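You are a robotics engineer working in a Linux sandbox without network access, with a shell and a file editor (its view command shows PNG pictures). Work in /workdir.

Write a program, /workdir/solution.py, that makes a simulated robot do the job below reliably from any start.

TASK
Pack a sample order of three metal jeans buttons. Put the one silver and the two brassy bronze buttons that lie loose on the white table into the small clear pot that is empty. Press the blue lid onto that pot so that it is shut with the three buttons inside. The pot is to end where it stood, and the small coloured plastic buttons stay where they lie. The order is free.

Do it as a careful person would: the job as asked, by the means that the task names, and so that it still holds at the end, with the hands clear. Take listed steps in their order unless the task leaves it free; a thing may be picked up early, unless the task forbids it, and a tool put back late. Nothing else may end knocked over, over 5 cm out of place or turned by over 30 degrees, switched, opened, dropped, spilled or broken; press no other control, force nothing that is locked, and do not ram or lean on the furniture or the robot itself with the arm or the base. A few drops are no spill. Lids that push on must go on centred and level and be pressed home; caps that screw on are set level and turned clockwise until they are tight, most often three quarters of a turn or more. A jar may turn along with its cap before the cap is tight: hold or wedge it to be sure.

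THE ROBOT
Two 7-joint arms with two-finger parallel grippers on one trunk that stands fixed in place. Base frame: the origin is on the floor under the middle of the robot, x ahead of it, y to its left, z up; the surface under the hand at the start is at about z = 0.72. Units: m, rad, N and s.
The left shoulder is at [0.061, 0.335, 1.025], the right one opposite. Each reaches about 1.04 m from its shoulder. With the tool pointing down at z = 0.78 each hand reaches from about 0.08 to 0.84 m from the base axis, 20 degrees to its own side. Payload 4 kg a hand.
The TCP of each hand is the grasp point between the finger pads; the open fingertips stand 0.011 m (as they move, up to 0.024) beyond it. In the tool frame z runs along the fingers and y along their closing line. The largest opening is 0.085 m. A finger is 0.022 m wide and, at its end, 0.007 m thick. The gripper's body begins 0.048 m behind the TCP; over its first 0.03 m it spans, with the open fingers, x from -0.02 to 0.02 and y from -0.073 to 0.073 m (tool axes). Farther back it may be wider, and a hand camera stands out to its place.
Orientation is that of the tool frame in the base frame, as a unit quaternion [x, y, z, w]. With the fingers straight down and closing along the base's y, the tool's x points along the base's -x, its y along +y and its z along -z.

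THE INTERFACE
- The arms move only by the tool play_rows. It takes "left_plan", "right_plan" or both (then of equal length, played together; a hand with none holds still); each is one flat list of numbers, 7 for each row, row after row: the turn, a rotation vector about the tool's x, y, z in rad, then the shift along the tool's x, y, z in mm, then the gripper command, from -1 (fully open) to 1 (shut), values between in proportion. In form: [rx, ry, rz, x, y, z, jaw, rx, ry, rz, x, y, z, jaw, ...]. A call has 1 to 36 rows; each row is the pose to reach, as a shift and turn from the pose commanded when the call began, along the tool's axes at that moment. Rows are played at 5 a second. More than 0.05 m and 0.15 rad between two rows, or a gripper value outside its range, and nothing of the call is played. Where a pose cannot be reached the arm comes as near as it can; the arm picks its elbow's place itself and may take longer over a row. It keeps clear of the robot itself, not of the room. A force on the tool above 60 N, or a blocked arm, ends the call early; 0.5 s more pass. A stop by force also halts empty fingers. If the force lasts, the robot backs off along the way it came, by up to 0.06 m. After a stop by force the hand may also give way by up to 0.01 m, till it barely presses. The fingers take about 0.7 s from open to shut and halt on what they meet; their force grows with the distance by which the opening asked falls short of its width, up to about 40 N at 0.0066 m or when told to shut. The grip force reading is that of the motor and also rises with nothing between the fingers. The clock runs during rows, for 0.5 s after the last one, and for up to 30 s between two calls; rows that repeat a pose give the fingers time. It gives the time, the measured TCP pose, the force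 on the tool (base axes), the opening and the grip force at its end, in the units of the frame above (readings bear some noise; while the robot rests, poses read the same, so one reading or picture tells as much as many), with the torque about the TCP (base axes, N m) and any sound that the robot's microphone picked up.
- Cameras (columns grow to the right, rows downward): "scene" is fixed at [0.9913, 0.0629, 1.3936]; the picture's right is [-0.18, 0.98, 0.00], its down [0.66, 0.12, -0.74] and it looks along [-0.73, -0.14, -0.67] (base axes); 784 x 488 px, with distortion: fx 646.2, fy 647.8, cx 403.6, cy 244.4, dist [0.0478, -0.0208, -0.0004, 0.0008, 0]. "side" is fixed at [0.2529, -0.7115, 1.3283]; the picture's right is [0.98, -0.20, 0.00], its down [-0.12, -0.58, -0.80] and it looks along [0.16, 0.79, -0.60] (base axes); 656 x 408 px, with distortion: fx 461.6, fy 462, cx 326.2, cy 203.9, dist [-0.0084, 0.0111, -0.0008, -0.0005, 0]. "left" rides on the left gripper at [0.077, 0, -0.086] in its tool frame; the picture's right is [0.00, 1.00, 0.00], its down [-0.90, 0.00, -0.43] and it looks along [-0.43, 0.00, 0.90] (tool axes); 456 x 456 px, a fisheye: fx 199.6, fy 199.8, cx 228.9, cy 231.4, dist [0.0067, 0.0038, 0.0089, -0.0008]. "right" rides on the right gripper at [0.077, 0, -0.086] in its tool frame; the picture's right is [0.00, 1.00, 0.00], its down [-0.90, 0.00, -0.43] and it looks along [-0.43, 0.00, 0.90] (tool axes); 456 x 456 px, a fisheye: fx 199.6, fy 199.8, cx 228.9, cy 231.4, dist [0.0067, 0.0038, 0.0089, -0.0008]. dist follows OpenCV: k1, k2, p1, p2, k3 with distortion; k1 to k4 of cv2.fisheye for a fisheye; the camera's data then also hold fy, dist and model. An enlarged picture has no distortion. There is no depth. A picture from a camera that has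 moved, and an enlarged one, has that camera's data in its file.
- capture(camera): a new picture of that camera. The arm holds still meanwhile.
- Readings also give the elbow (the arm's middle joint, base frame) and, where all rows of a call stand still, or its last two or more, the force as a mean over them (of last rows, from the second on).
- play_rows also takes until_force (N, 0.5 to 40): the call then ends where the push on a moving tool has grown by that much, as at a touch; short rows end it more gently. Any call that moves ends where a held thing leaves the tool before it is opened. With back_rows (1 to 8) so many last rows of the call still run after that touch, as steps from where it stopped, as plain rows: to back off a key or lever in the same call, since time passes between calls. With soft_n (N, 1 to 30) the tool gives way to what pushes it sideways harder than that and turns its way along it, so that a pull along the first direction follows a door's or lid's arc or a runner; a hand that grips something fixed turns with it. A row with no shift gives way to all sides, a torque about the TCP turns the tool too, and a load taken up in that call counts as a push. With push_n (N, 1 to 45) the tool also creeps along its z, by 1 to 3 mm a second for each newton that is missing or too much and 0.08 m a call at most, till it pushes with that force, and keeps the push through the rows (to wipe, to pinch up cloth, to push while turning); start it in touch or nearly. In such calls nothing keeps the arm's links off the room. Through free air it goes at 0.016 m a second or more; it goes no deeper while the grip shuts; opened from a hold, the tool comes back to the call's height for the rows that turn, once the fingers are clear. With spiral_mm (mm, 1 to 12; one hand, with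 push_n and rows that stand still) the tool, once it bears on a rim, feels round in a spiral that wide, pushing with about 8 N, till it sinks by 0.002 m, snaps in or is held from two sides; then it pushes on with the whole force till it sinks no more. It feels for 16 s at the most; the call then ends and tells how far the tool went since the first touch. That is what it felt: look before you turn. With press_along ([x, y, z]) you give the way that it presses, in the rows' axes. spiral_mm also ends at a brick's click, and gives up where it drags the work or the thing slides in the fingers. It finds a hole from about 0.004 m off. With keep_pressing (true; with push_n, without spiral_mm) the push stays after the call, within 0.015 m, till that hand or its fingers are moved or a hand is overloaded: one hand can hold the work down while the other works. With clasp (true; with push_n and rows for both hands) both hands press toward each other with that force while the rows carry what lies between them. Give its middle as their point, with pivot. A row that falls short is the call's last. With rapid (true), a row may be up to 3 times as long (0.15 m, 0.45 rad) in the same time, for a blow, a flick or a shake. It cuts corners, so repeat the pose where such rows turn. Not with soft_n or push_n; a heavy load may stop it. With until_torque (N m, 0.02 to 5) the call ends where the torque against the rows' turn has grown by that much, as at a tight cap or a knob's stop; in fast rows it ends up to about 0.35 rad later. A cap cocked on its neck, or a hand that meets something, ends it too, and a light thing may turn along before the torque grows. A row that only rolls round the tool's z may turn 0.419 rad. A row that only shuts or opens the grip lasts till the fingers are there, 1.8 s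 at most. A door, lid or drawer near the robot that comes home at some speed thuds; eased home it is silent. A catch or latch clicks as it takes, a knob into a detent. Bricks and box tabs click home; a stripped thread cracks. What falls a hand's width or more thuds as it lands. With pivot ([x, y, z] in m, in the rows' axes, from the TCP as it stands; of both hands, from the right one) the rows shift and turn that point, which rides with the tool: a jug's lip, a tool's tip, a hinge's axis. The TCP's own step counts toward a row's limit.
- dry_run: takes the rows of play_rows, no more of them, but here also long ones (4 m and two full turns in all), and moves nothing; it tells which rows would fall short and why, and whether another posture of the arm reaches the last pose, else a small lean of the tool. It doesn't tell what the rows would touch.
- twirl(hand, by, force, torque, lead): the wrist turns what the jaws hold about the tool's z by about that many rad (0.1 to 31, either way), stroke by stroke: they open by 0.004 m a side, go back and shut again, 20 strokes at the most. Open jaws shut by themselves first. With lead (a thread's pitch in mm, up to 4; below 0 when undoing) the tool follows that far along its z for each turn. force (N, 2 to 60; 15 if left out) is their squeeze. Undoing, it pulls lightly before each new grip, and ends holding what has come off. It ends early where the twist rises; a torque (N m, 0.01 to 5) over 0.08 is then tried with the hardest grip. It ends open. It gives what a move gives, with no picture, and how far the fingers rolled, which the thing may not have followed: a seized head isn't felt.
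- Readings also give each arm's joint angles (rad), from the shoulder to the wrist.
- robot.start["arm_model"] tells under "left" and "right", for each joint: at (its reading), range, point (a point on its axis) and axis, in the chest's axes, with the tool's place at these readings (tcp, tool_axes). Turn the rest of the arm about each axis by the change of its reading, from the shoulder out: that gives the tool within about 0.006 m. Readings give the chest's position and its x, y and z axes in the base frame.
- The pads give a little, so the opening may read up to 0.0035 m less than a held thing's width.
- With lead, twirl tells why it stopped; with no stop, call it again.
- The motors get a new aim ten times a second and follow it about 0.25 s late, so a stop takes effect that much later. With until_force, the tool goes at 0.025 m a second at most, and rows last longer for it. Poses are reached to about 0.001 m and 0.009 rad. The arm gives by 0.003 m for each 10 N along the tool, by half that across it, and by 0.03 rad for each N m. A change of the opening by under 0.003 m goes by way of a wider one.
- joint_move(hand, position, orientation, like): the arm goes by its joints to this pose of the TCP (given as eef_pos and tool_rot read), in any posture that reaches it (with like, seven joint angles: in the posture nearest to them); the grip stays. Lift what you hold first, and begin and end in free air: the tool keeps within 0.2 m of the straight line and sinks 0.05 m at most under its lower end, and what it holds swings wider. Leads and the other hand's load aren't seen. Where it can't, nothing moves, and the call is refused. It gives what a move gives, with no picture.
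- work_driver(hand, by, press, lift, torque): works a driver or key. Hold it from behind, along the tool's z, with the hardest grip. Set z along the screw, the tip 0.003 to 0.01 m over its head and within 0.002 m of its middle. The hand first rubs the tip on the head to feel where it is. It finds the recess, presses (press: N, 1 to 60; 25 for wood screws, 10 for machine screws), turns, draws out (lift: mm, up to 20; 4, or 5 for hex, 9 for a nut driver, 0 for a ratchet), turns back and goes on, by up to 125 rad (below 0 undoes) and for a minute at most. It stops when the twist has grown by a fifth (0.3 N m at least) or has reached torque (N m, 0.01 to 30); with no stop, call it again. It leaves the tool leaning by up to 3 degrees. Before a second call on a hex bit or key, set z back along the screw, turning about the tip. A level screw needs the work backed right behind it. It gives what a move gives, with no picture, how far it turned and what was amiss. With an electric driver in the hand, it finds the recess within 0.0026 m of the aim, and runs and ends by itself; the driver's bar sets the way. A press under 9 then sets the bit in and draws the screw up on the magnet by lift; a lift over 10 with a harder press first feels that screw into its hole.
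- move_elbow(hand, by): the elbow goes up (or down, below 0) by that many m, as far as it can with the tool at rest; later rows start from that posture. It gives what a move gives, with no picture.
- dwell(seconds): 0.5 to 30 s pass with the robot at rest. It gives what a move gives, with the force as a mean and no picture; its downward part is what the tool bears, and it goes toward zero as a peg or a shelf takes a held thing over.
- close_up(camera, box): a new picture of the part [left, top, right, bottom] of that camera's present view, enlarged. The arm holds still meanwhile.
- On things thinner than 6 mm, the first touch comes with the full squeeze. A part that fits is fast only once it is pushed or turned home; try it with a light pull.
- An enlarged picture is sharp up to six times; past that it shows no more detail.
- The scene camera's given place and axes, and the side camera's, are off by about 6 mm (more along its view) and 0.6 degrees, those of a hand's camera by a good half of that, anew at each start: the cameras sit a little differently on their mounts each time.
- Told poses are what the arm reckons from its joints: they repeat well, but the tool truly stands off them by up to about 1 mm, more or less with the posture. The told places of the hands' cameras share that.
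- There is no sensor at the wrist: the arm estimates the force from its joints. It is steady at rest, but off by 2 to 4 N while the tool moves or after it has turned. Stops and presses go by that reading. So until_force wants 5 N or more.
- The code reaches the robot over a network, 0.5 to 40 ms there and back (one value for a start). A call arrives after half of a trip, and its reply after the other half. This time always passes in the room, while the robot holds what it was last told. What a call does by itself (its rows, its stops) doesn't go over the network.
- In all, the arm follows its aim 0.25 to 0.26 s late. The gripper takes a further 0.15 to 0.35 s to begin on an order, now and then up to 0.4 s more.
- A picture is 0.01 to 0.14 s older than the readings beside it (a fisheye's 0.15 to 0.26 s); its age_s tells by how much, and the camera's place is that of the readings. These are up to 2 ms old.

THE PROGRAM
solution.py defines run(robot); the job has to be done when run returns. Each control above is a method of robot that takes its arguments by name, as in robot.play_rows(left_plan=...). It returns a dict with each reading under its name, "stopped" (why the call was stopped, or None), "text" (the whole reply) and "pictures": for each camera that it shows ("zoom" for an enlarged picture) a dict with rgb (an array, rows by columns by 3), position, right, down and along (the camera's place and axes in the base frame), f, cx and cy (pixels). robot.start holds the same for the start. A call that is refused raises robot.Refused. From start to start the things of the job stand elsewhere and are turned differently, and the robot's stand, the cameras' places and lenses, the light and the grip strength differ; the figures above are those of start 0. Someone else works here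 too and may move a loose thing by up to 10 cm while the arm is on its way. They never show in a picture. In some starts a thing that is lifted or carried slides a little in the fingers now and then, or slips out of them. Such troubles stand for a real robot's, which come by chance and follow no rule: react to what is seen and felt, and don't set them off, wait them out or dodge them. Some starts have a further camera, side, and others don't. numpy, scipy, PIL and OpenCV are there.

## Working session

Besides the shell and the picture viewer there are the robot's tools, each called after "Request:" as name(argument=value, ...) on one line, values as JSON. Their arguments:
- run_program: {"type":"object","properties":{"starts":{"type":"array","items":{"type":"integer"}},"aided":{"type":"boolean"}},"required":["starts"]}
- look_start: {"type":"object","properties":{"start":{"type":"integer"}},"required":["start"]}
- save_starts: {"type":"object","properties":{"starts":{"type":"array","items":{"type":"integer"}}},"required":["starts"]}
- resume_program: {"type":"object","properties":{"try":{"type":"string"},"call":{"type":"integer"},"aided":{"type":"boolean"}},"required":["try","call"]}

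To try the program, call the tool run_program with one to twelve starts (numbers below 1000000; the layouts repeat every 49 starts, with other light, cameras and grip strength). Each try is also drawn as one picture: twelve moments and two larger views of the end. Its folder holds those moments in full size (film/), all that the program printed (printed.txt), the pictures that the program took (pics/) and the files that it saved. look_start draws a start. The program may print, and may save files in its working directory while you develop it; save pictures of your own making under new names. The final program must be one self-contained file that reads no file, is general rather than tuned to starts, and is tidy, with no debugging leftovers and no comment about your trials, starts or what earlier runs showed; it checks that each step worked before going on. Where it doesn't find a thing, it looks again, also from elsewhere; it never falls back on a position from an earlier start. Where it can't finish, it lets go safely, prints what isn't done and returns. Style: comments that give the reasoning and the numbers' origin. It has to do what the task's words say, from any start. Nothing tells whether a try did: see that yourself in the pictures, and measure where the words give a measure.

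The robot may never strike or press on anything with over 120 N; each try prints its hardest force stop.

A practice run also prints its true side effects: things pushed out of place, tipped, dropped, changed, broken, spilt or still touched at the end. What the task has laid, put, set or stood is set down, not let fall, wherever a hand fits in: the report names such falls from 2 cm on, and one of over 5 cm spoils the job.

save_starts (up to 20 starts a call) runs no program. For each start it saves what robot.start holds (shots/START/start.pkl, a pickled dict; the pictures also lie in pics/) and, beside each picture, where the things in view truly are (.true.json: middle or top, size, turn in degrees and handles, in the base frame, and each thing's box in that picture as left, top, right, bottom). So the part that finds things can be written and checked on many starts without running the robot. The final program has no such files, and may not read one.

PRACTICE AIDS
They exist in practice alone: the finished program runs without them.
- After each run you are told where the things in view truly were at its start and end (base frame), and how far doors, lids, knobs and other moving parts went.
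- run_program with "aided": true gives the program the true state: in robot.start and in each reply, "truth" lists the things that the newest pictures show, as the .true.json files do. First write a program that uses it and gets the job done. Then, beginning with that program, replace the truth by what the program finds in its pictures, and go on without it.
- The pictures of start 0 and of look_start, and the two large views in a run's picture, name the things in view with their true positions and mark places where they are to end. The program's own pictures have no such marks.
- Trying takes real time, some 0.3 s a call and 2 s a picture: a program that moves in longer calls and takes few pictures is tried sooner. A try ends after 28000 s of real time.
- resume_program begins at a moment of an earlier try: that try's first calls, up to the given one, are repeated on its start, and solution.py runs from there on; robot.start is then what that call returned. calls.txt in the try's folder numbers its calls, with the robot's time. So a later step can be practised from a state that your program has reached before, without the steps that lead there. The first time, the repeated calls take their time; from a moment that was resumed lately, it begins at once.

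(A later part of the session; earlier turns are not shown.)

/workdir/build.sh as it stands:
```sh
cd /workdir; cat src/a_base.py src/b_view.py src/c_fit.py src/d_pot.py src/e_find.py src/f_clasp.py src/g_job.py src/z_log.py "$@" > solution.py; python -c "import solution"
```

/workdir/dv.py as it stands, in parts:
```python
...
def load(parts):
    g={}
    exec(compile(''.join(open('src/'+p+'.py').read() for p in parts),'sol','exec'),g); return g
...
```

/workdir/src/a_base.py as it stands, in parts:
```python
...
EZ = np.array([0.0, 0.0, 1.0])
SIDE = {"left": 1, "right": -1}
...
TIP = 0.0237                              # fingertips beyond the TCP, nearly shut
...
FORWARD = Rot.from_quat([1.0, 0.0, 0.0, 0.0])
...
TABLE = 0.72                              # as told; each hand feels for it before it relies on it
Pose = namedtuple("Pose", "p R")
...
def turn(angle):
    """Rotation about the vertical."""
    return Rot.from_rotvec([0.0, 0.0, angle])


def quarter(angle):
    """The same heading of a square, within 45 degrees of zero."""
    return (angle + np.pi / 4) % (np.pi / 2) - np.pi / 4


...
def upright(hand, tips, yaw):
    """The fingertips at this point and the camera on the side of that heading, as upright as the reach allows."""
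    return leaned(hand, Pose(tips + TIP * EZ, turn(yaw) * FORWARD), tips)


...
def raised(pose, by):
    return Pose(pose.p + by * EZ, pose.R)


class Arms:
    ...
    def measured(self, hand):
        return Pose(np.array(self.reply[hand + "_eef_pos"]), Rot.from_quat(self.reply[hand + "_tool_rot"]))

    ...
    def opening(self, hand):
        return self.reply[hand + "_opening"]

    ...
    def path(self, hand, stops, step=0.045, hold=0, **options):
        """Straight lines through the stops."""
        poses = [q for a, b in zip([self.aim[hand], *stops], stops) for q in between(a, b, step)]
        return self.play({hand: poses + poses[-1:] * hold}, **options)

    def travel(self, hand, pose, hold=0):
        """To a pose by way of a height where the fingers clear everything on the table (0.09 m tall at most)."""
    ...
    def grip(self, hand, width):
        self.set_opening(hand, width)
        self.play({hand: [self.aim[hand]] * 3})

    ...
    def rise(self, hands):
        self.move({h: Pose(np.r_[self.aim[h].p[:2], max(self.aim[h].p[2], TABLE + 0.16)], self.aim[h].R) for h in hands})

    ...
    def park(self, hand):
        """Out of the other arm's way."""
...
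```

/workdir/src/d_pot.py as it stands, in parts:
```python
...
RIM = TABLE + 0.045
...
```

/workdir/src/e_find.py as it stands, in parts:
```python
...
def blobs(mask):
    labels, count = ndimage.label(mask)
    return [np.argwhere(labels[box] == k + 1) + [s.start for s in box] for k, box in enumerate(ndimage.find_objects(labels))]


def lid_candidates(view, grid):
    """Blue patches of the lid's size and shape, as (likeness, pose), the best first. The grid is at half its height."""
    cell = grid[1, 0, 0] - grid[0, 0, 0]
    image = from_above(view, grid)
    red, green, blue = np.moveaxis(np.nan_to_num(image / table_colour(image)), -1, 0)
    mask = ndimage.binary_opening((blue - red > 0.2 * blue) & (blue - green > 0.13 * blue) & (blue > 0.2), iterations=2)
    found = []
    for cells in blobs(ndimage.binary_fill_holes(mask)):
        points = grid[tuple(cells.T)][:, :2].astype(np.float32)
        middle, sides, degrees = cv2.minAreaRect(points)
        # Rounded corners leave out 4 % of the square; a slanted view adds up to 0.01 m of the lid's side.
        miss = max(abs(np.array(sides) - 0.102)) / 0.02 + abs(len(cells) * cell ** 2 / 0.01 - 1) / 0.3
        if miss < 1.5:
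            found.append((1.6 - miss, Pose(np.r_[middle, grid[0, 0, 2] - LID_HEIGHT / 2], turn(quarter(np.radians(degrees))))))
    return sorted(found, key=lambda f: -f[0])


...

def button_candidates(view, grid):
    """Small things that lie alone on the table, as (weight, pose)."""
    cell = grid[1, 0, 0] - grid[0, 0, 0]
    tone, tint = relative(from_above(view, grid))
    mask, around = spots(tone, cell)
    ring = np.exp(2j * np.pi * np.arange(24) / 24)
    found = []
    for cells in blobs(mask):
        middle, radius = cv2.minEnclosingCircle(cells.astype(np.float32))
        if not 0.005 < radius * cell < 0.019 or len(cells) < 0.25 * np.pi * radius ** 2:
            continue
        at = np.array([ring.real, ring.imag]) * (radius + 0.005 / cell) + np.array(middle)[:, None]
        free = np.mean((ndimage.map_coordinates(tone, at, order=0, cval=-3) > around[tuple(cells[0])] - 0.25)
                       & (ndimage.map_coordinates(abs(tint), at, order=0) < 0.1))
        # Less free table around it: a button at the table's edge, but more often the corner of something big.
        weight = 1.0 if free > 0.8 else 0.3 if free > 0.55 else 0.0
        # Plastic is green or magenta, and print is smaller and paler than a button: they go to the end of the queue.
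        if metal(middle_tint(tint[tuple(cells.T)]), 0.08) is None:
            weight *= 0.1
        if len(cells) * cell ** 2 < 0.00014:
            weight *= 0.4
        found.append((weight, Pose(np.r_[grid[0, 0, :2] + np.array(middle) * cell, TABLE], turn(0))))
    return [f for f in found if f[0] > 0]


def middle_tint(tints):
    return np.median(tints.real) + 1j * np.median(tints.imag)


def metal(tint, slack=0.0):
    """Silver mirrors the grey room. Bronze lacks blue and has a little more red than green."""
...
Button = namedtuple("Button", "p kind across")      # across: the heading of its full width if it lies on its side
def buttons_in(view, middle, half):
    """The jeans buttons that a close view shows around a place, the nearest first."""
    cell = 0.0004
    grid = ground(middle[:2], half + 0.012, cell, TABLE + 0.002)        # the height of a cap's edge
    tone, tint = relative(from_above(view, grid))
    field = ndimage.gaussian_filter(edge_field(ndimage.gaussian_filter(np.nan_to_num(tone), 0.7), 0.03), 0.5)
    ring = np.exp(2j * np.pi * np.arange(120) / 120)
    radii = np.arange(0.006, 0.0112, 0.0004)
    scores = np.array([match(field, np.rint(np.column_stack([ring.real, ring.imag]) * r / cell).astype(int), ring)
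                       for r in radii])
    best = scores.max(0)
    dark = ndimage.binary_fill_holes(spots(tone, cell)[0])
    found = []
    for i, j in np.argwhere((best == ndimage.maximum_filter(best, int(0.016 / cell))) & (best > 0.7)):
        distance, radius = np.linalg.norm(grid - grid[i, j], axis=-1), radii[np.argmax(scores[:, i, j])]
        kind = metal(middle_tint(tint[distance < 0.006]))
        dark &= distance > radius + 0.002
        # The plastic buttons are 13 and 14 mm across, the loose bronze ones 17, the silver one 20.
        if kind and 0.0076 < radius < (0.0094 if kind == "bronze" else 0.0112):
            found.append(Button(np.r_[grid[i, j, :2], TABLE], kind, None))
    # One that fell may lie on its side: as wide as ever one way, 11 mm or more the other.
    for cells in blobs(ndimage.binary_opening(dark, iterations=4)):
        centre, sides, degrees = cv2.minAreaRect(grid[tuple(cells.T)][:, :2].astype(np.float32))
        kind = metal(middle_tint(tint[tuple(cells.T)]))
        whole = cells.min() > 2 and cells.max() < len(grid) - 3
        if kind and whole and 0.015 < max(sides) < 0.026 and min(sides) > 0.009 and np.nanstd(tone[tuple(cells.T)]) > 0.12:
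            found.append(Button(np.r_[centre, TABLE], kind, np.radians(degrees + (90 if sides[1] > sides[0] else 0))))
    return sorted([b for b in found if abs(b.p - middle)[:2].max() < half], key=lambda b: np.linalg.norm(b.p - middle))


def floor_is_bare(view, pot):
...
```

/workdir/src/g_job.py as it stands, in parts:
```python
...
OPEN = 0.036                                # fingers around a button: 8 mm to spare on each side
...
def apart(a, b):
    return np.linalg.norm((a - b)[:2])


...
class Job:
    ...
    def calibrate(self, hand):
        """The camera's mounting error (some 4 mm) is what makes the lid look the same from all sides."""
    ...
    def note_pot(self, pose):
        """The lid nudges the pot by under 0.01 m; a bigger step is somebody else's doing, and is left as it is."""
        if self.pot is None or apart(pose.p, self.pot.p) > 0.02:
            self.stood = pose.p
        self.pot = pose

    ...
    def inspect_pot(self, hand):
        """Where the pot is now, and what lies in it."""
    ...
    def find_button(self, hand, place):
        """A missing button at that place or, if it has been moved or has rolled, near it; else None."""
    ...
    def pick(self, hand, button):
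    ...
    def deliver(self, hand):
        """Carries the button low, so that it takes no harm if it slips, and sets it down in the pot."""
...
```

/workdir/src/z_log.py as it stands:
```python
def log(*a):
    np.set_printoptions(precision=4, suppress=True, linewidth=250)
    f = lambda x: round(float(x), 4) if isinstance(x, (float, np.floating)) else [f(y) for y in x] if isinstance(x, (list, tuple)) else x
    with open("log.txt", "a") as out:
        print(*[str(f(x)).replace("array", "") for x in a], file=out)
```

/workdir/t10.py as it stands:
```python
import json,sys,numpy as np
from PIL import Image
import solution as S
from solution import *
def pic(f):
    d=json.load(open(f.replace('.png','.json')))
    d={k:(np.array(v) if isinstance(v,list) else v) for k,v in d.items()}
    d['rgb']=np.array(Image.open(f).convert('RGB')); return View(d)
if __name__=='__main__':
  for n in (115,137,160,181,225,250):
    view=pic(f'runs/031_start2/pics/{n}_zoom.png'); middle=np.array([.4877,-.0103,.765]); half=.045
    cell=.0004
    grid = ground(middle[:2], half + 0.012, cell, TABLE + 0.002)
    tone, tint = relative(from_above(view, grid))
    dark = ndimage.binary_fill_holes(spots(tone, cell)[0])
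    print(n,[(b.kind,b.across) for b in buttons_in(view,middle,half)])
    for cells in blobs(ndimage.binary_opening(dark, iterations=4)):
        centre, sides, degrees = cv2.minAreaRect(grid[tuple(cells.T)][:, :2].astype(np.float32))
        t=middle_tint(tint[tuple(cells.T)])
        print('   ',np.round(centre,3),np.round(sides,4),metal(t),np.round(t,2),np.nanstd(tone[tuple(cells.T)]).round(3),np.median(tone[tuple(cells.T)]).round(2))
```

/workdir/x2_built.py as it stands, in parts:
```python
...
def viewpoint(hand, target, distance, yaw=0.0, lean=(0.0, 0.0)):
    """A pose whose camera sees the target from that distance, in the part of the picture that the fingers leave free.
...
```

View /workdir/v/a.png

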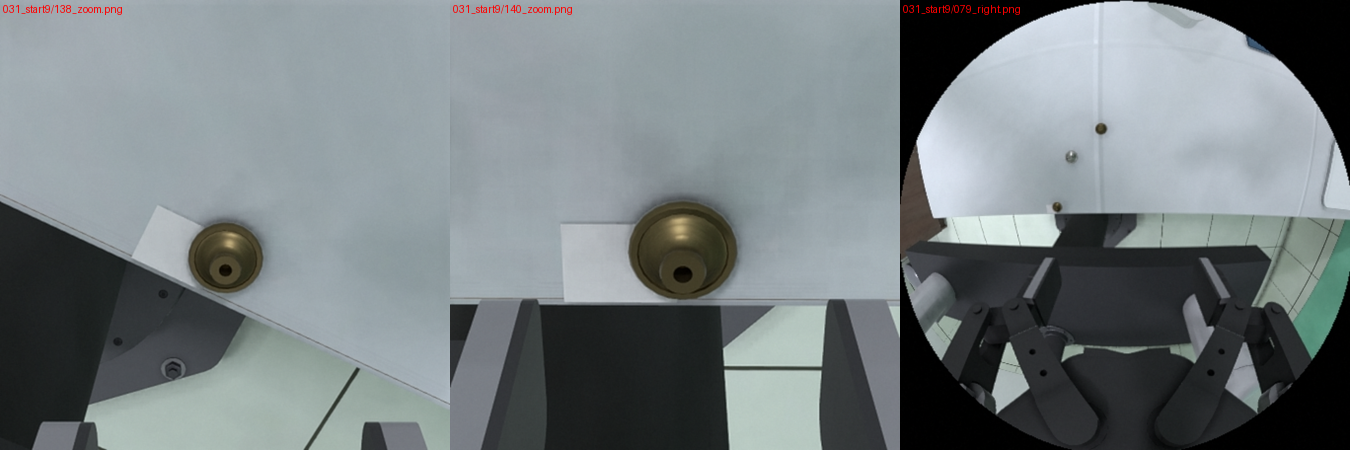

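```bash
cd /workdir; python - <<'E'
p='src/e_find.py'; s=open(p).read()
old=s[s.index("        kind = metal(middle_tint(tint[distance < 0.006]))"):s.index("    return sorted([b for b in found if abs(b.p - middle)")]
new='''        kind = metal(middle_tint(tint[distance < 0.006]))
        # The plastic buttons are 13 and 14 mm across, the loose bronze ones 17, the silver one 20.
        if kind and 0.0076 < radius < (0.0094 if kind == "bronze" else 0.0112):
            found.append(Button(np.r_[grid[i, j, :2], TABLE], kind, None))
            dark &= distance > radius + 0.002
    # One that fell may lie on its side: as wide as ever one way, 11 mm or more the other, with table around it.
    for cells in blobs(ndimage.binary_opening(dark, iterations=4)):
        centre, sides, degrees = cv2.minAreaRect(cells.astype(np.float32))
        kind = metal(middle_tint(tint[tuple(cells.T)]))
        free = np.mean(on_ring(tone, centre, max(sides) / 2 + 0.004 / cell) > -0.5)
        if kind and free > 0.7 and 0.015 < max(sides) * cell < 0.026 and min(sides) * cell > 0.009 \\
                and np.nanstd(tone[tuple(cells.T)]) > 0.12:
            found.append(Button(np.r_[grid[0, 0, :2] + np.array(centre) * cell, TABLE], kind,
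                                np.radians(degrees + (90 if sides[1] > sides[0] else 0))))
'''
s=s.replace(old,new)
old=s[s.index("    ring = np.exp(2j * np.pi * np.arange(24) / 24)\n"):s.index("        # Less free table around it")]
new='''    found = []
    for cells in blobs(mask):
        middle, radius = cv2.minEnclosingCircle(cells.astype(np.float32))
        if not 0.005 < radius * cell < 0.019 or len(cells) < 0.25 * np.pi * radius ** 2:
            continue
        free = np.mean((on_ring(tone, middle, radius + 0.005 / cell) > around[tuple(cells[0])] - 0.25)
                       & (on_ring(abs(tint), middle, radius + 0.005 / cell) < 0.1))
'''
s=s.replace(old,new)
s=s.replace('''def button_candidates(view, grid):''','''def on_ring(image, middle, radius):
    """The image on a circle, which is given in cells; NaN outside it."""
    angles = np.linspace(0, 2 * np.pi, 24, endpoint=False)
    return ndimage.map_coordinates(image, [middle[0] + radius * np.cos(angles), middle[1] + radius * np.sin(angles)],
                                   order=0, cval=np.nan)


def button_candidates(view, grid):''')
open(p,'w').write(s)
E
sh build.sh; python t10.py | grep -v '^ '; python - <<'E'
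from t10 import *
v=pic('runs/031_start9/pics/138_zoom.png'); print(buttons_in(v,np.array([.264,-.0595,.72]),.025))
E
cat > x5.py <<'E'


def run(robot):
    import pickle
    job = Job(robot); arms = job.arms
    for hand in SIDE: arms.park(hand)
    job.calibrate("right")
    hand = "right"
    job.arms.travel(hand, viewpoint(hand, np.array([.42, -.1, TABLE]), 0.3), hold=2)
    T0 = robot.capture(camera="scene")["truth"] + robot.capture(camera=hand)["truth"]
    pot = next(t for t in T0 if t["name"] == "stock pot")
    job.note_pot(Pose(np.r_[pot["centre"][:2], RIM], turn(quarter(np.radians(pot["turn"])))))
    rng = np.random.default_rng(int(robot.start["right_joint angles"][0] * 1e4) % 1000)
    D = []
    close = job.eyes.close
    def spy(hand, centre, radius):
        pictures = robot.close_up
        def keep(**k):
            r = pictures(**k); keep.truth = r["truth"]; return r
        class R: pass
        fake = R(); fake.start = robot.start; fake.close_up = keep
        arms.robot = fake
        try: v = close(hand, centre, radius)
        finally: arms.robot = robot
        T = [t for t in keep.truth if "jeans" in t["name"] and apart(np.array(t["centre"]), centre) < 0.07]
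        D.append(dict(pic=v.data, fix=v.fix, centre=centre, radius=radius, truth=T))
        return v
    job.eyes.close = spy
    starts = [next(t for t in T0 if t["name"] == n and t["centre"][0] < .6) for n in ("20 mm jeans button", "17 mm bronze jeans button")]
    home = np.array([0.5, -0.2, TABLE])
    for t0 in starts:
        place = np.r_[t0["centre"][:2], TABLE]; sides = 0
        for k in range(7):
            b = job.find_button(hand, place)
            wide = robot.capture(camera=hand)
            t = min([t for t in wide["truth"] if t["name"] == t0["name"] and t["centre"][0] < .66], key=lambda t: apart(np.array(t["centre"]), place), default=None)
            if t is None: log("gone"); break
            out = [t0["name"][:2], k, t["centre"][:2], "tilt", t.get("tilt")]
            if b is None:
                log(*out, "NOT FOUND")
                place = np.r_[t["centre"][:2], TABLE]
                b = job.find_button(hand, place)
                if b is None: log("NOT FOUND AGAIN"); break
            side = b.across is not None
            off = [0, 1.57, .78][sides % 3] if side else 0
            sides += side
            try:
                job.pick(hand, b._replace(across=b.across + off) if side else b)
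                log(*out, b.p[:2], b.kind, b.across and round(np.degrees(b.across)), "off", off, "w", arms.opening(hand))
                if k == 6 or (side and sides >= 3):
                    job.deliver(hand); job.inspect_pot(hand); break
                hh = 0.03
                lean = Rot.from_rotvec([0, -rng.uniform(1.15, 1.3) if not side else 0.0, 0]); R = turn(1.0) * lean * FORWARD
                goal = Pose(home + (hh if not side else .005) * EZ - R.apply(TIP * EZ), R)
                arms.path(hand, [raised(arms.aim[hand], .05), raised(upright(hand, home, 1.0), .06), raised(goal, 0.02), goal])
                log("   still", arms.opening(hand))
                arms.grip(hand, OPEN); place = home
                arms.path(hand, [raised(goal, .06), raised(upright(hand, home, 1.0), .1)])
            except Trouble as e:
                log(*out, b.across, "off", off, str(e)[:60]); place = np.r_[arms.measured(hand).p[:2], TABLE]
                with suppress(Trouble):
                    arms.grip(hand, OPEN); arms.rise([hand])
    pickle.dump(D, open("side.pkl", "wb"))
E
python -c "
import json;print(json.load(open('shots/2/pics/000_scene.true.json'))[0])" 2>&1 | cut -c1-400; ls shots/2 shots/2/pics
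```

```text
115 [('bronze', np.float64(0.7853981633974483))]
137 [('bronze', np.float64(0.7853981633974483)), ('silver', None)]
160 [('bronze', np.float64(0.24497867926188402)), ('bronze', None), ('silver', None)]
181 [('bronze', np.float64(2.356194490192345)), ('bronze', None), ('silver', None)]
225 [('bronze', np.float64(2.181522348246928)), ('bronze', None), ('silver', None)]
250 [('bronze', np.float64(2.356194490192345)), ('bronze', None), ('silver', None)]
[Button(p=array([ 0.2614, -0.0605,  0.72  ]), kind='bronze', across=None)]
Traceback (most recent call last):
  File "<string>", line 2, in <module>
    import json;print(json.load(open('shots/2/pics/000_scene.true.json'))[0])
                      ~~~~~~~~~~~~~~~~~~~~~~~~~~~~~~~~~~~~~~~~~~~~~~~~~~~^^^
KeyError: 0
shots/2:
pics
start.pkl

shots/2/pics:
000_left.json
000_left.png
000_left.true.json
000_right.json
000_right.png
000_right.true.json
000_scene.json
000_scene.png
000_scene.true.json
000_side.json
000_side.png
000_side.true.json
```

```bash
cd /workdir; head -c 700 shots/2/pics/000_scene.true.json; echo; cat summ.py | head -30
```

```text
{"time_s": 0.0, "things": [{"name": "20 mm jeans button", "centre": [0.429, -0.225, 0.724], "size": [0.02, 0.019, 0.009], "yaw": -130.0, "tilt": 0, "foot_top_z": [0.72, 0.729], "box": [277, 301, 290, 314]}, {"name": "stock pot", "centre": [0.487, -0.011, 0.742], "size": [0.094, 0.094, 0.045], "yaw": -14.0, "tilt": 0, "foot_top_z": [0.72, 0.765], "box": [361, 337, 453, 428]}, {"name": "17 mm bronze jeans button", "centre": [0.211, -0.161, 0.724], "size": [0.017, 0.016, 0.008], "yaw": 43.0, "tilt": 0, "foot_top_z": [0.72, 0.728], "box": [377, 210, 386, 218]}, {"name": "17 mm bronze jeans button", "centre": [0.299, 0.024, 0.724], "size": [0.017, 0.016, 0.008], "yaw": -151.0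, "tilt": 0, "foot_to
import json,glob,pickle,sys
from PIL import Image
import numpy as np
def truth(s):
    T={}
    for f in glob.glob(f'shots/{s}/pics/*.true.json'):
        for t in json.load(open(f))['things']:
            T[(t['name'],tuple(t.get('centre',t.get('top',[0]))))]=t
    return list(T.values())
if __name__=='__main__':
  for s in range(30):
    d=pickle.load(open(f'shots/{s}/start.pkl','rb'))
    print('==',s,d['left_eef_pos'],d['right_eef_pos'],d['left_tool_rot'],d['chest position'],list(d['pictures']), d['pictures']['scene']['position'], d['pictures']['scene']['rgb'].shape,d['pictures']['left']['rgb'].shape,d['pictures']['left']['f'],d['pictures']['left']['model'])
    for t in sorted(truth(s),key=lambda t:t['name']):
        print('   ',t['name'],t.get('centre'),t.get('size'),t.get('yaw'),t.get('tilt'),t.get('foot_top_z'))
```

```bash
cd /workdir; sed -i 's/pot\["turn"\]/pot["yaw"]/' x5.py; sh build.sh x5.py
```

```text
(no output)
```

Request:
run_program(starts=[51,66,101,115], aided=true)

```text
start 51: the program ran to its end; ended at 403 s after 241 calls; force stops 0; side effects: none; picture: runs/032_start51/film.png
truly, at the start (base frame, m): 20 mm jeans button middle [0.429, -0.225, 0.724], turned -130.0 degrees; stock pot middle [0.487, -0.011, 0.742], turned -14.0 degrees; 17 mm bronze jeans button middle [0.211, -0.161, 0.724], turned 43.0 degrees; 17 mm bronze jeans button middle [0.299, 0.024, 0.724], turned -151.0 degrees; pot lid middle [0.52, 0.15, 0.725], turned 90.0 degrees; packing slip middle [0.67, 0.145, 0.72], its own corners [[0.707, 0.093, 0.72], [0.707, 0.197, 0.72], [0.633, 0.197, 0.72], [0.633, 0.093, 0.72]], 100% lying open; marker cap middle [0.665, 0.06, 0.73], turned 80.0 degrees; marker pen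 middle [0.714, 0.053, 0.729], turned 80.0 degrees; 13 mm shank button middle [0.7, -0.21, 0.723], turned 140.0 degrees; ink pad middle [0.8, 0.145, 0.728], turned 90.0 degrees; 20 mm bronze jeans button middle [0.787, -0.014, 0.727], turned -98.0 degrees; sorting pot middle [0.805, -0.025, 0.742], turned 84.0 degrees; 20 mm bronze jeans button middle [0.787, -0.036, 0.727], turned -150.0 degrees; 20 mm bronze jeans button middle [0.805, -0.025, 0.727], turned 104.0 degrees; folded cloth middle [0.588, -0.538, 0.722], its own corners [[0.712, -0.656, 0.721], [0.712, -0.413, 0.721], [0.646, -0.412, 0.722], [0.637, -0.664, 0.721]], 61% lying open
truly, at the end (base frame, m): 20 mm jeans button middle [0.493, 0.011, 0.727], turned -45.0 degrees; stock pot middle [0.487, -0.011, 0.742], turned -14.0 degrees; 17 mm bronze jeans button middle [0.482, -0.033, 0.727], turned 135.0 degrees; 17 mm bronze jeans button middle [0.299, 0.024, 0.724], turned -151.0 degrees; pot lid middle [0.52, 0.15, 0.725], turned 90.0 degrees; marker cap middle [0.665, 0.06, 0.73], turned 80.0 degrees; packing slip middle [0.67, 0.145, 0.72], its own corners [[0.707, 0.093, 0.72], [0.707, 0.197, 0.72], [0.633, 0.197, 0.72], [0.633, 0.093, 0.72]], 100% lying open; marker pen middle [0.714, 0.053, 0.729], turned 80.0 degrees; 13 mm shank button middle [0.7, -0.21, 0.723], turned 140.0 degrees; 20 mm bronze jeans button middle [0.787, -0.014, 0.727], turned -98.0 degrees; 20 mm bronze jeans button middle [0.787, -0.036, 0.727], turned -150.0 degrees; sorting pot middle [0.805, -0.025, 0.742], turned 84.0 degrees; 20 mm bronze jeans button middle [0.805, -0.025, 0.727], turned 104.0 degrees; 20 mm bronze jeans button middle [0.823, -0.014, 0.727], turned 12.0 degrees; ink pad middle [0.8, 0.145, 0.728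], turned 90.0 degrees

start 66: the program ran to its end; ended at 377 s after 230 calls; force stops 0; side effects: none; picture: runs/032_start66/film.png
truly, at the start (base frame, m): 20 mm jeans button middle [0.275, -0.245, 0.724], turned -43.0 degrees; stock pot middle [0.522, 0.02, 0.742], turned 52.0 degrees; 17 mm bronze jeans button middle [0.366, -0.024, 0.724], turned 54.0 degrees; 17 mm bronze jeans button middle [0.361, 0.019, 0.724], turned 5.0 degrees; pot lid middle [0.52, 0.15, 0.725], turned 90.0 degrees; packing slip middle [0.67, 0.145, 0.72], its own corners [[0.707, 0.093, 0.72], [0.707, 0.197, 0.72], [0.633, 0.197, 0.72], [0.633, 0.093, 0.72]], 100% lying open; marker cap middle [0.665, 0.06, 0.73], turned 80.0 degrees; 13 mm shank button middle [0.7, -0.21, 0.723], turned 140.0 degrees; marker pen middle [0.714, 0.053, 0.729], turned 80.0 degrees; ink pad middle [0.8, 0.145, 0.728], turned 90.0 degrees
truly, at the end (base frame, m): 20 mm jeans button middle [0.536, 0.037, 0.727], turned -7.0 degrees; stock pot middle [0.522, 0.02, 0.742], turned 52.0 degrees; 17 mm bronze jeans button middle [0.487, -0.112, 0.724], turned 27.0 degrees; 17 mm bronze jeans button middle [0.361, 0.019, 0.724], turned 5.0 degrees; marker cap middle [0.665, 0.06, 0.73], turned 80.0 degrees; 13 mm shank button middle [0.7, -0.21, 0.723], turned 140.0 degrees; pot lid middle [0.52, 0.15, 0.725], turned 90.0 degrees; marker pen middle [0.714, 0.053, 0.729], turned 80.0 degrees; packing slip middle [0.67, 0.145, 0.72], its own corners [[0.707, 0.093, 0.72], [0.707, 0.197, 0.72], [0.633, 0.197, 0.72], [0.633, 0.093, 0.72]], 100% lying open; sorting pot middle [0.805, -0.025, 0.742], turned 84.0 degrees; digital scale middle [0.865, -0.2, 0.729], turned 86.0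 degrees; 14 mm shank button middle [0.79, -0.354, 0.723], turned 172.0 degrees; ink pad middle [0.8, 0.145, 0.728], turned 90.0 degrees
truly, parts that move: digital scale tare button slides from 0 (shut) to 2 (open) mm: -0 at the start, -0 to -0 on the way, -0 at the end

start 101: the program ran to its end; ended at 394 s after 240 calls; force stops 0; side effects: none; picture: runs/032_start101/film.png
truly, at the start (base frame, m): 20 mm jeans button middle [0.301, -0.422, 0.724], turned -141.0 degrees; stock pot middle [0.54, -0.019, 0.742], turned 5.0 degrees; 17 mm bronze jeans button middle [0.361, 0.057, 0.724], turned -140.0 degrees; 17 mm bronze jeans button middle [0.298, 0.041, 0.724], turned 100.0 degrees; pot lid middle [0.52, 0.15, 0.725], turned 90.0 degrees; packing slip middle [0.67, 0.145, 0.72], its own corners [[0.707, 0.093, 0.72], [0.707, 0.197, 0.72], [0.633, 0.197, 0.72], [0.633, 0.093, 0.72]], 100% lying open; marker cap middle [0.665, 0.06, 0.73], turned 80.0 degrees; 13 mm shank button middle [0.7, -0.21, 0.723], turned 140.0 degrees; marker pen middle [0.714, 0.053, 0.729], turned 80.0 degrees; folded cloth middle [0.588, -0.538, 0.722], its own corners [[0.712, -0.656, 0.721], [0.712, -0.413, 0.721], [0.646, -0.412, 0.722], [0.637, -0.664, 0.721]], 61% lying open; ink pad middle [0.8, 0.145, 0.728], turned 90.0 degrees; 14 mm shank button middle [0.79, -0.354, 0.723], turned 172.0 degrees
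truly, at the end (base frame, m): 20 mm jeans button middle [0.563, -0.018, 0.727], turned -117.0 degrees; stock pot middle [0.54, -0.019, 0.742], turned 5.0 degrees; 17 mm bronze jeans button middle [0.519, -0.022, 0.727], turned -176.0 degrees; 17 mm bronze jeans button middle [0.298, 0.041, 0.724], turned 100.0 degrees; marker cap middle [0.665, 0.06, 0.73], turned 80.0 degrees; pot lid middle [0.52, 0.15, 0.725], turned 90.0 degrees; marker pen middle [0.714, 0.053, 0.729], turned 80.0 degrees; packing slip middle [0.67, 0.145, 0.72], its own corners [[0.707, 0.093, 0.72], [0.707, 0.197, 0.72], [0.633, 0.197, 0.72], [0.633, 0.093, 0.72]], 100% lying open; 13 mm shank button middle [0.7, -0.21, 0.723], turned 140.0 degrees; 20 mm bronze jeans button middle [0.787, -0.036, 0.727], turned -150.0 degrees; sorting pot middle [0.805, -0.025, 0.742], turned 84.0 degrees; ink pad middle [0.8, 0.145, 0.728], turned 90.0 degrees; digital scale middle [0.865, -0.2, 0.729], turned 86.0 degrees; sorting pot middle [0.925, -0.035, 0.742], turned 98.0 degrees

start 115: the program ran to its end; ended at 278 s after 190 calls; force stops 0; side effects: none; picture: runs/032_start115/film.png
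truly, at the start (base frame, m): 20 mm jeans button middle [0.275, -0.245, 0.724], turned -43.0 degrees; stock pot middle [0.522, 0.02, 0.742], turned 52.0 degrees; 17 mm bronze jeans button middle [0.366, -0.024, 0.724], turned 54.0 degrees; 17 mm bronze jeans button middle [0.361, 0.019, 0.724], turned 5.0 degrees; pot lid middle [0.52, 0.15, 0.725], turned 90.0 degrees; 13 mm shank button middle [0.7, -0.21, 0.723], turned 140.0 degrees; packing slip middle [0.67, 0.145, 0.72], its own corners [[0.707, 0.093, 0.72], [0.707, 0.197, 0.72], [0.633, 0.197, 0.72], [0.633, 0.093, 0.72]], 100% lying open; marker cap middle [0.665, 0.06, 0.73], turned 80.0 degrees; folded cloth middle [0.588, -0.538, 0.722], its own corners [[0.712, -0.656, 0.721], [0.712, -0.413, 0.721], [0.646, -0.412, 0.722], [0.637, -0.664, 0.721]], 61% lying open; 14 mm shank button middle [0.79, -0.354, 0.723], turned 172.0 degrees; marker pen middle [0.714, 0.053, 0.729], turned 80.0 degrees
truly, at the end (base frame, m): 20 mm jeans button middle [0.501, -0.171, 0.724], turned -51.0 degrees; stock pot middle [0.522, 0.02, 0.742], turned 52.0 degrees; 17 mm bronze jeans button middle [0.504, -0.193, 0.724], turned 134.0 degrees; 17 mm bronze jeans button middle [0.361, 0.019, 0.724], turned 5.0 degrees; 13 mm shank button middle [0.7, -0.21, 0.723], turned 140.0 degrees; marker cap middle [0.665, 0.06, 0.73], turned 80.0 degrees; 20 mm bronze jeans button middle [0.787, -0.036, 0.727], turned -150.0 degrees; marker pen middle [0.714, 0.053, 0.729], turned 80.0 degrees; 14 mm shank button middle [0.79, -0.354, 0.723], turned 172.0 degrees; 20 mm bronze jeans button middle [0.787, -0.014, 0.727], turned -98.0 degrees; sorting pot middle [0.805, -0.025, 0.742], turned 84.0 degrees; pot lid middle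 [0.52, 0.15, 0.725], turned 90.0 degrees; folded cloth middle [0.588, -0.538, 0.722], its own corners [[0.712, -0.656, 0.721], [0.712, -0.413, 0.721], [0.646, -0.412, 0.722], [0.637, -0.664, 0.721]], 61% lying open; digital scale middle [0.865, -0.2, 0.729], turned 86.0 degrees; packing slip middle [0.67, 0.145, 0.72], its own corners [[0.707, 0.093, 0.72], [0.707, 0.197, 0.72], [0.633, 0.197, 0.72], [0.633, 0.093, 0.72]], 100% lying open
```

```bash
cd /workdir; for s in 51 66 101 115; do echo "== $s"; grep -v '^pot\|^lifted\|^button\|^calib' runs/032_start$s/log.txt | cut -c1-150 | paste -sd' ' | sed 's/  *still/ still/g; s/ \(20\|17\) \([0-9]\) \[/\n\1 \2 [/g' | cut -c1-230; done
```

```text
== 51
20 0 [0.429, -0.225] tilt 0 [ 0.4304 -0.2252] silver None off 0 w 0.006 still 0.006
20 1 [0.501, -0.195] tilt 0 [ 0.5018 -0.1962] silver None off 0 w 0.006 still 0.006
20 2 [0.504, -0.193] tilt 0 [ 0.5054 -0.193 ] silver None off 0 w 0.006 still 0.0056
20 3 [0.507, -0.189] tilt 0 [ 0.5082 -0.189 ] silver None off 0 w 0.006 still 0.0056
20 4 [0.507, -0.191] tilt 0 [ 0.5066 -0.1914] silver None off 0 w 0.006 still 0.006
20 5 [0.504, -0.195] tilt 0 [ 0.505  -0.1958] silver None off 0 w 0.006 still 0.006
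20 6 [0.505, -0.191] tilt 0 [ 0.5066 -0.1918] silver None off 0 w 0.006 down [ 0.0005 -0.0006  0.0012] 0.0056 packed [['silver', None]]
17 0 [0.211, -0.161] tilt 0 [ 0.212  -0.1608] bronze None off 0 w 0.0056 still 0.0056
17 1 [0.507, -0.19] tilt 0 [ 0.5078 -0.1902] bronze None off 0 w 0.006 still 0.006
17 2 [0.501, -0.197] tilt 0 [ 0.5022 -0.1974] bronze None off 0 w 0.006 still 0.006
17 3 [0.504, -0.192] tilt 0 [ 0.505  -0.1918] bronze None off 0 w 0.006
17 3 [0.504, -0.192] tilt 0 None off 0 stopped in row 27 (right hand): the held thing left the tool
17 4 [0.526, -0.163] tilt 0 [ 0.5264 -0.163 ] bronze None off 0 w 0.006 still 0.006
17 5 [0.504, -0.195] tilt 0 [ 0.5054 -0.1946] bronze None off 0 w 0.006 still 0.006
17 6 [0.503, -0.195] tilt 0 [ 0.5042 -0.1958] bronze None off 0 w 0.006 down [ 0.0004 -0.0002 -0.0001] 0.006 packed [['silver', None], ['bronze', None]]
== 66
20 0 [0.275, -0.245] tilt 0 [ 0.276  -0.2456] silver None off 0 w 0.0059 still 0.0057
20 1 [0.505, -0.187] tilt 0 [ 0.5066 -0.1878] silver None off 0 w 0.0059 still 0.0059
20 2 [0.503, -0.196] tilt 0 [ 0.503  -0.1966] silver None off 0 w 0.0059 still 0.0059
20 3 [0.503, -0.195] tilt 0 [ 0.503  -0.1954] silver None off 0 w 0.0059 still 0.0057
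20 4 [0.508, -0.189] tilt 0 [ 0.5078 -0.1902] silver None off 0 w 0.0059 still 0.0059
20 5 [0.505, -0.191] tilt 0 [ 0.5066 -0.1926] silver None off 0 w 0.0059 still 0.0059
20 6 [0.505, -0.192] tilt 0 [ 0.5062 -0.1922] silver None off 0 w 0.0059 down [-0.0004 -0.0005  0.0002] 0.0059 packed [['silver', None]]
17 0 [0.366, -0.024] tilt 0 [ 0.3674 -0.0238] bronze None off 0 w 0.0059
17 0 [0.366, -0.024] tilt 0 None off 0 stopped in row 18 (right hand): the held thing left the tool
17 1 [0.508, -0.185] tilt 0 [ 0.5088 -0.1857] bronze None off 0 w 0.0059
17 1 [0.508, -0.185] tilt 0 None off 0 stopped in row 9 (right hand): the held thing left the tool;
17 2 [0.513, -0.192] tilt 0 [ 0.5138 -0.1921] bronze None off 0 w 0.0057 still 0.0057
17 3 [0.506, -0.192] tilt 0 [ 0.5066 -0.1918] bronze None off 0 w 0.0059 still 0.0059
17 4 [0.507, -0.19] tilt 0 [ 0.5074 -0.1894] bronze None off 0 w 0.0059 still 0.0059
17 5 [0.503, -0.196] tilt 0 [ 0.5042 -0.1966] bronze None off 0 w 0.0059 still 0.0059
17 6 [0.501, -0.196] tilt 0 [ 0.5018 -0.197 ] bronze None off 0 w 0.0059
17 6 [0.501, -0.196] tilt 0 None off 0 stopped in row 11 (right hand): the held thing left the tool
== 101
20 0 [0.301, -0.422] tilt 0 [ 0.3024 -0.423 ] silver None off 0 w 0.0068 still 0.0068
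20 1 [0.504, -0.194] tilt 0 [ 0.5054 -0.1946] silver None off 0 w 0.0061 still 0.0061
20 2 [0.504, -0.196] tilt 0 [ 0.5054 -0.1966] silver None off 0 w 0.0068 still 0.0068
20 3 [0.505, -0.195] tilt 0 [ 0.5054 -0.1958] silver None off 0 w 0.0068 still 0.0065
20 4 [0.506, -0.193] tilt 0 [ 0.507  -0.1934] silver None off 0 w 0.0061 still 0.0061
20 5 [0.503, -0.194] tilt 0 [ 0.5038 -0.1942] silver None off 0 w 0.0061 still 0.0061
20 6 [0.502, -0.196] tilt 0 [ 0.5042 -0.1962] silver None off 0 w 0.0061 down [ 0.0002 -0.0006 -0.0002] 0.0061 packed [['silver', None]]
17 0 [0.361, 0.057] tilt 0 [0.3628 0.0568] bronze None off 0 w 0.0065
17 0 [0.361, 0.057] tilt 0 None off 0 stopped in row 23 (right hand): the held thing left the tool
17 1 [0.509, -0.184] tilt 0 [ 0.5102 -0.1842] bronze None off 0 w 0.0061 still 0.0061
17 2 [0.506, -0.19] tilt 0 [ 0.507  -0.1906] bronze None off 0 w 0.0061 still 0.0061
17 3 [0.502, -0.195] tilt 0 [ 0.5034 -0.1962] bronze None off 0 w 0.0061 still 0.0061
17 4 [0.502, -0.197] tilt 0 [ 0.5034 -0.1982] bronze None off 0 w 0.0061 still 0.0061
17 5 [0.505, -0.192] tilt 0 [ 0.5062 -0.1926] bronze None off 0 w 0.0061 still 0.0061
17 6 [0.499, -0.196] tilt 0 [ 0.5006 -0.1966] bronze None off 0 w 0.0061 down [0.0005 0.0001 0.0001] 0.0061 packed [['silver', None], ['bronze', None]]
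== 115
20 0 [0.275, -0.245] tilt 0 [ 0.276  -0.2456] silver None off 0 w 0.0061 still 0.0061
20 1 [0.504, -0.194] tilt 0 [ 0.505  -0.1942] silver None off 0 w 0.0061 still 0.0061
20 2 [0.506, -0.189] tilt 0 [ 0.5074 -0.189 ] silver None off 0 w 0.0061 still 0.0061
20 3 [0.506, -0.193] tilt 0 [ 0.5074 -0.1934] silver None off 0 w 0.0061 still 0.0055
20 4 [0.508, -0.189] tilt 0 [ 0.509  -0.1894] silver None off 0 w 0.0061 still 0.0061
20 5 [0.503, -0.196] tilt 0 [ 0.5042 -0.1966] silver None off 0 w 0.0061 still 0.0055
20 6 [0.506, -0.191] tilt 0 [ 0.5078 -0.191 ] silver None off 0 w 0.0055
20 6 [0.506, -0.191] tilt 0 None off 0 stopped in row 6 (right hand): the held thing left the tool;
17 0 [0.366, -0.024] tilt 0 [ 0.3674 -0.0234] bronze None off 0 w 0.0061 still 0.0061
17 1 [0.504, -0.193] tilt 0 None off 0 the fingers did not come down on the table
17 2 [0.504, -0.193] tilt 0 None off 0 the fingers did not come down on the table
17 3 [0.504, -0.193] tilt 0 None off 0 the fingers did not come down on the table
17 4 [0.504, -0.193] tilt 0 None off 0 the fingers did not come down on the table
17 5 [0.504, -0.193] tilt 0 None off 0 the fingers did not come down on the table
17 6 [0.504, -0.193] tilt 0 None off 0 the fingers did not come down on the table
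```

```bash
cd /workdir; tail -62 runs/032_start115/calls.txt | paste -sd' ' ; tail -22 runs/032_start115/log.txt | cut -c1-150; ls runs/032_start115/pics | grep -v json | tail -12 | paste -sd' '
```

```text
129 210.1 s play_rows 130 210.1 s close_up 131 210.1 s capture 132 212.4 s play_rows 133 212.4 s close_up 134 214.2 s play_rows 135 216.3 s play_rows 136 217.1 s play_rows 137 218.6 s play_rows 138 219.7 s play_rows 139 225.7 s play_rows 140 227.4 s play_rows 141 231.2 s play_rows 142 231.2 s dry_run 143 234.3 s play_rows 144 234.3 s close_up 145 234.3 s capture 146 236.1 s play_rows 147 236.1 s close_up 148 238.1 s play_rows 149 239.2 s play_rows 150 240.4 s play_rows 151 241.8 s play_rows 152 241.8 s close_up 153 241.8 s capture 154 243.5 s play_rows 155 243.5 s close_up 156 245.5 s play_rows 157 246.6 s play_rows 158 247.9 s play_rows 159 249.2 s play_rows 160 249.2 s close_up 161 249.2 s capture 162 250.9 s play_rows 163 250.9 s close_up 164 252.8 s play_rows 165 253.9 s play_rows 166 255.2 s play_rows 167 256.5 s play_rows 168 256.5 s close_up 169 256.6 s capture 170 258.3 s play_rows 171 258.3 s close_up 172 260.2 s play_rows 173 261.3 s play_rows 174 262.6 s play_rows 175 263.9 s play_rows 176 263.9 s close_up 177 264.0 s capture 178 265.7 s play_rows 179 265.7 s close_up 180 267.7 s play_rows 181 268.8 s play_rows 182 270.1 s play_rows 183 271.4 s play_rows 184 271.4 s close_up 185 271.5 s capture 186 273.2 s play_rows 187 273.2 s close_up 188 275.1 s play_rows 189 276.2 s play_rows 190 277.5 s play_rows
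20 5 [0.503, -0.196] tilt 0 [ 0.5042 -0.1966] silver None off 0 w 0.0061
   still 0.0055
button right [ 0.5 -0.2] [[([ 0.5078, -0.191 ]), 'silver', None]]
lifted 0.0004 0.0055
20 6 [0.506, -0.191] tilt 0 [ 0.5078 -0.191 ] silver None off 0 w 0.0055
20 6 [0.506, -0.191] tilt 0 None off 0 stopped in row 6 (right hand): the held thing left the tool;
button right [ 0.366 -0.024] [[([ 0.3674, -0.0234]), 'bronze', None]]
lifted 0.0007 0.0061
17 0 [0.366, -0.024] tilt 0 [ 0.3674 -0.0234] bronze None off 0 w 0.0061
   still 0.0061
button right [ 0.5 -0.2] [[([ 0.505 , -0.1934]), 'bronze', None]]
17 1 [0.504, -0.193] tilt 0 None off 0 the fingers did not come down on the table
button right [ 0.5059 -0.193 ] [[([ 0.5053, -0.1936]), 'bronze', None], [([ 0.5029, -0.1728]), 'silver', None]]
17 2 [0.504, -0.193] tilt 0 None off 0 the fingers did not come down on the table
button right [ 0.5058 -0.1936] [[([ 0.5052, -0.1934]), 'bronze', None], [([ 0.5024, -0.1722]), 'silver', None]]
17 3 [0.504, -0.193] tilt 0 None off 0 the fingers did not come down on the table
button right [ 0.5062 -0.1937] [[([ 0.5052, -0.1935]), 'bronze', None], [([ 0.5024, -0.1723]), 'silver', None]]
17 4 [0.504, -0.193] tilt 0 None off 0 the fingers did not come down on the table
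button right [ 0.5062 -0.1936] [[([ 0.5052, -0.1934]), 'bronze', None], [([ 0.5024, -0.1722]), 'silver', None]]
17 5 [0.504, -0.193] tilt 0 None off 0 the fingers did not come down on the table
button right [ 0.5061 -0.1931] [[([ 0.5055, -0.1937]), 'bronze', None], [([ 0.5023, -0.1717]), 'silver', None]]
17 6 [0.504, -0.193] tilt 0 None off 0 the fingers did not come down on the table
190_zoom.png 191_right.png 193_zoom.png 199_zoom.png 200_right.png 202_zoom.png 207_zoom.png 208_right.png 210_zoom.png 216_zoom.png 217_right.png 219_zoom.png
```

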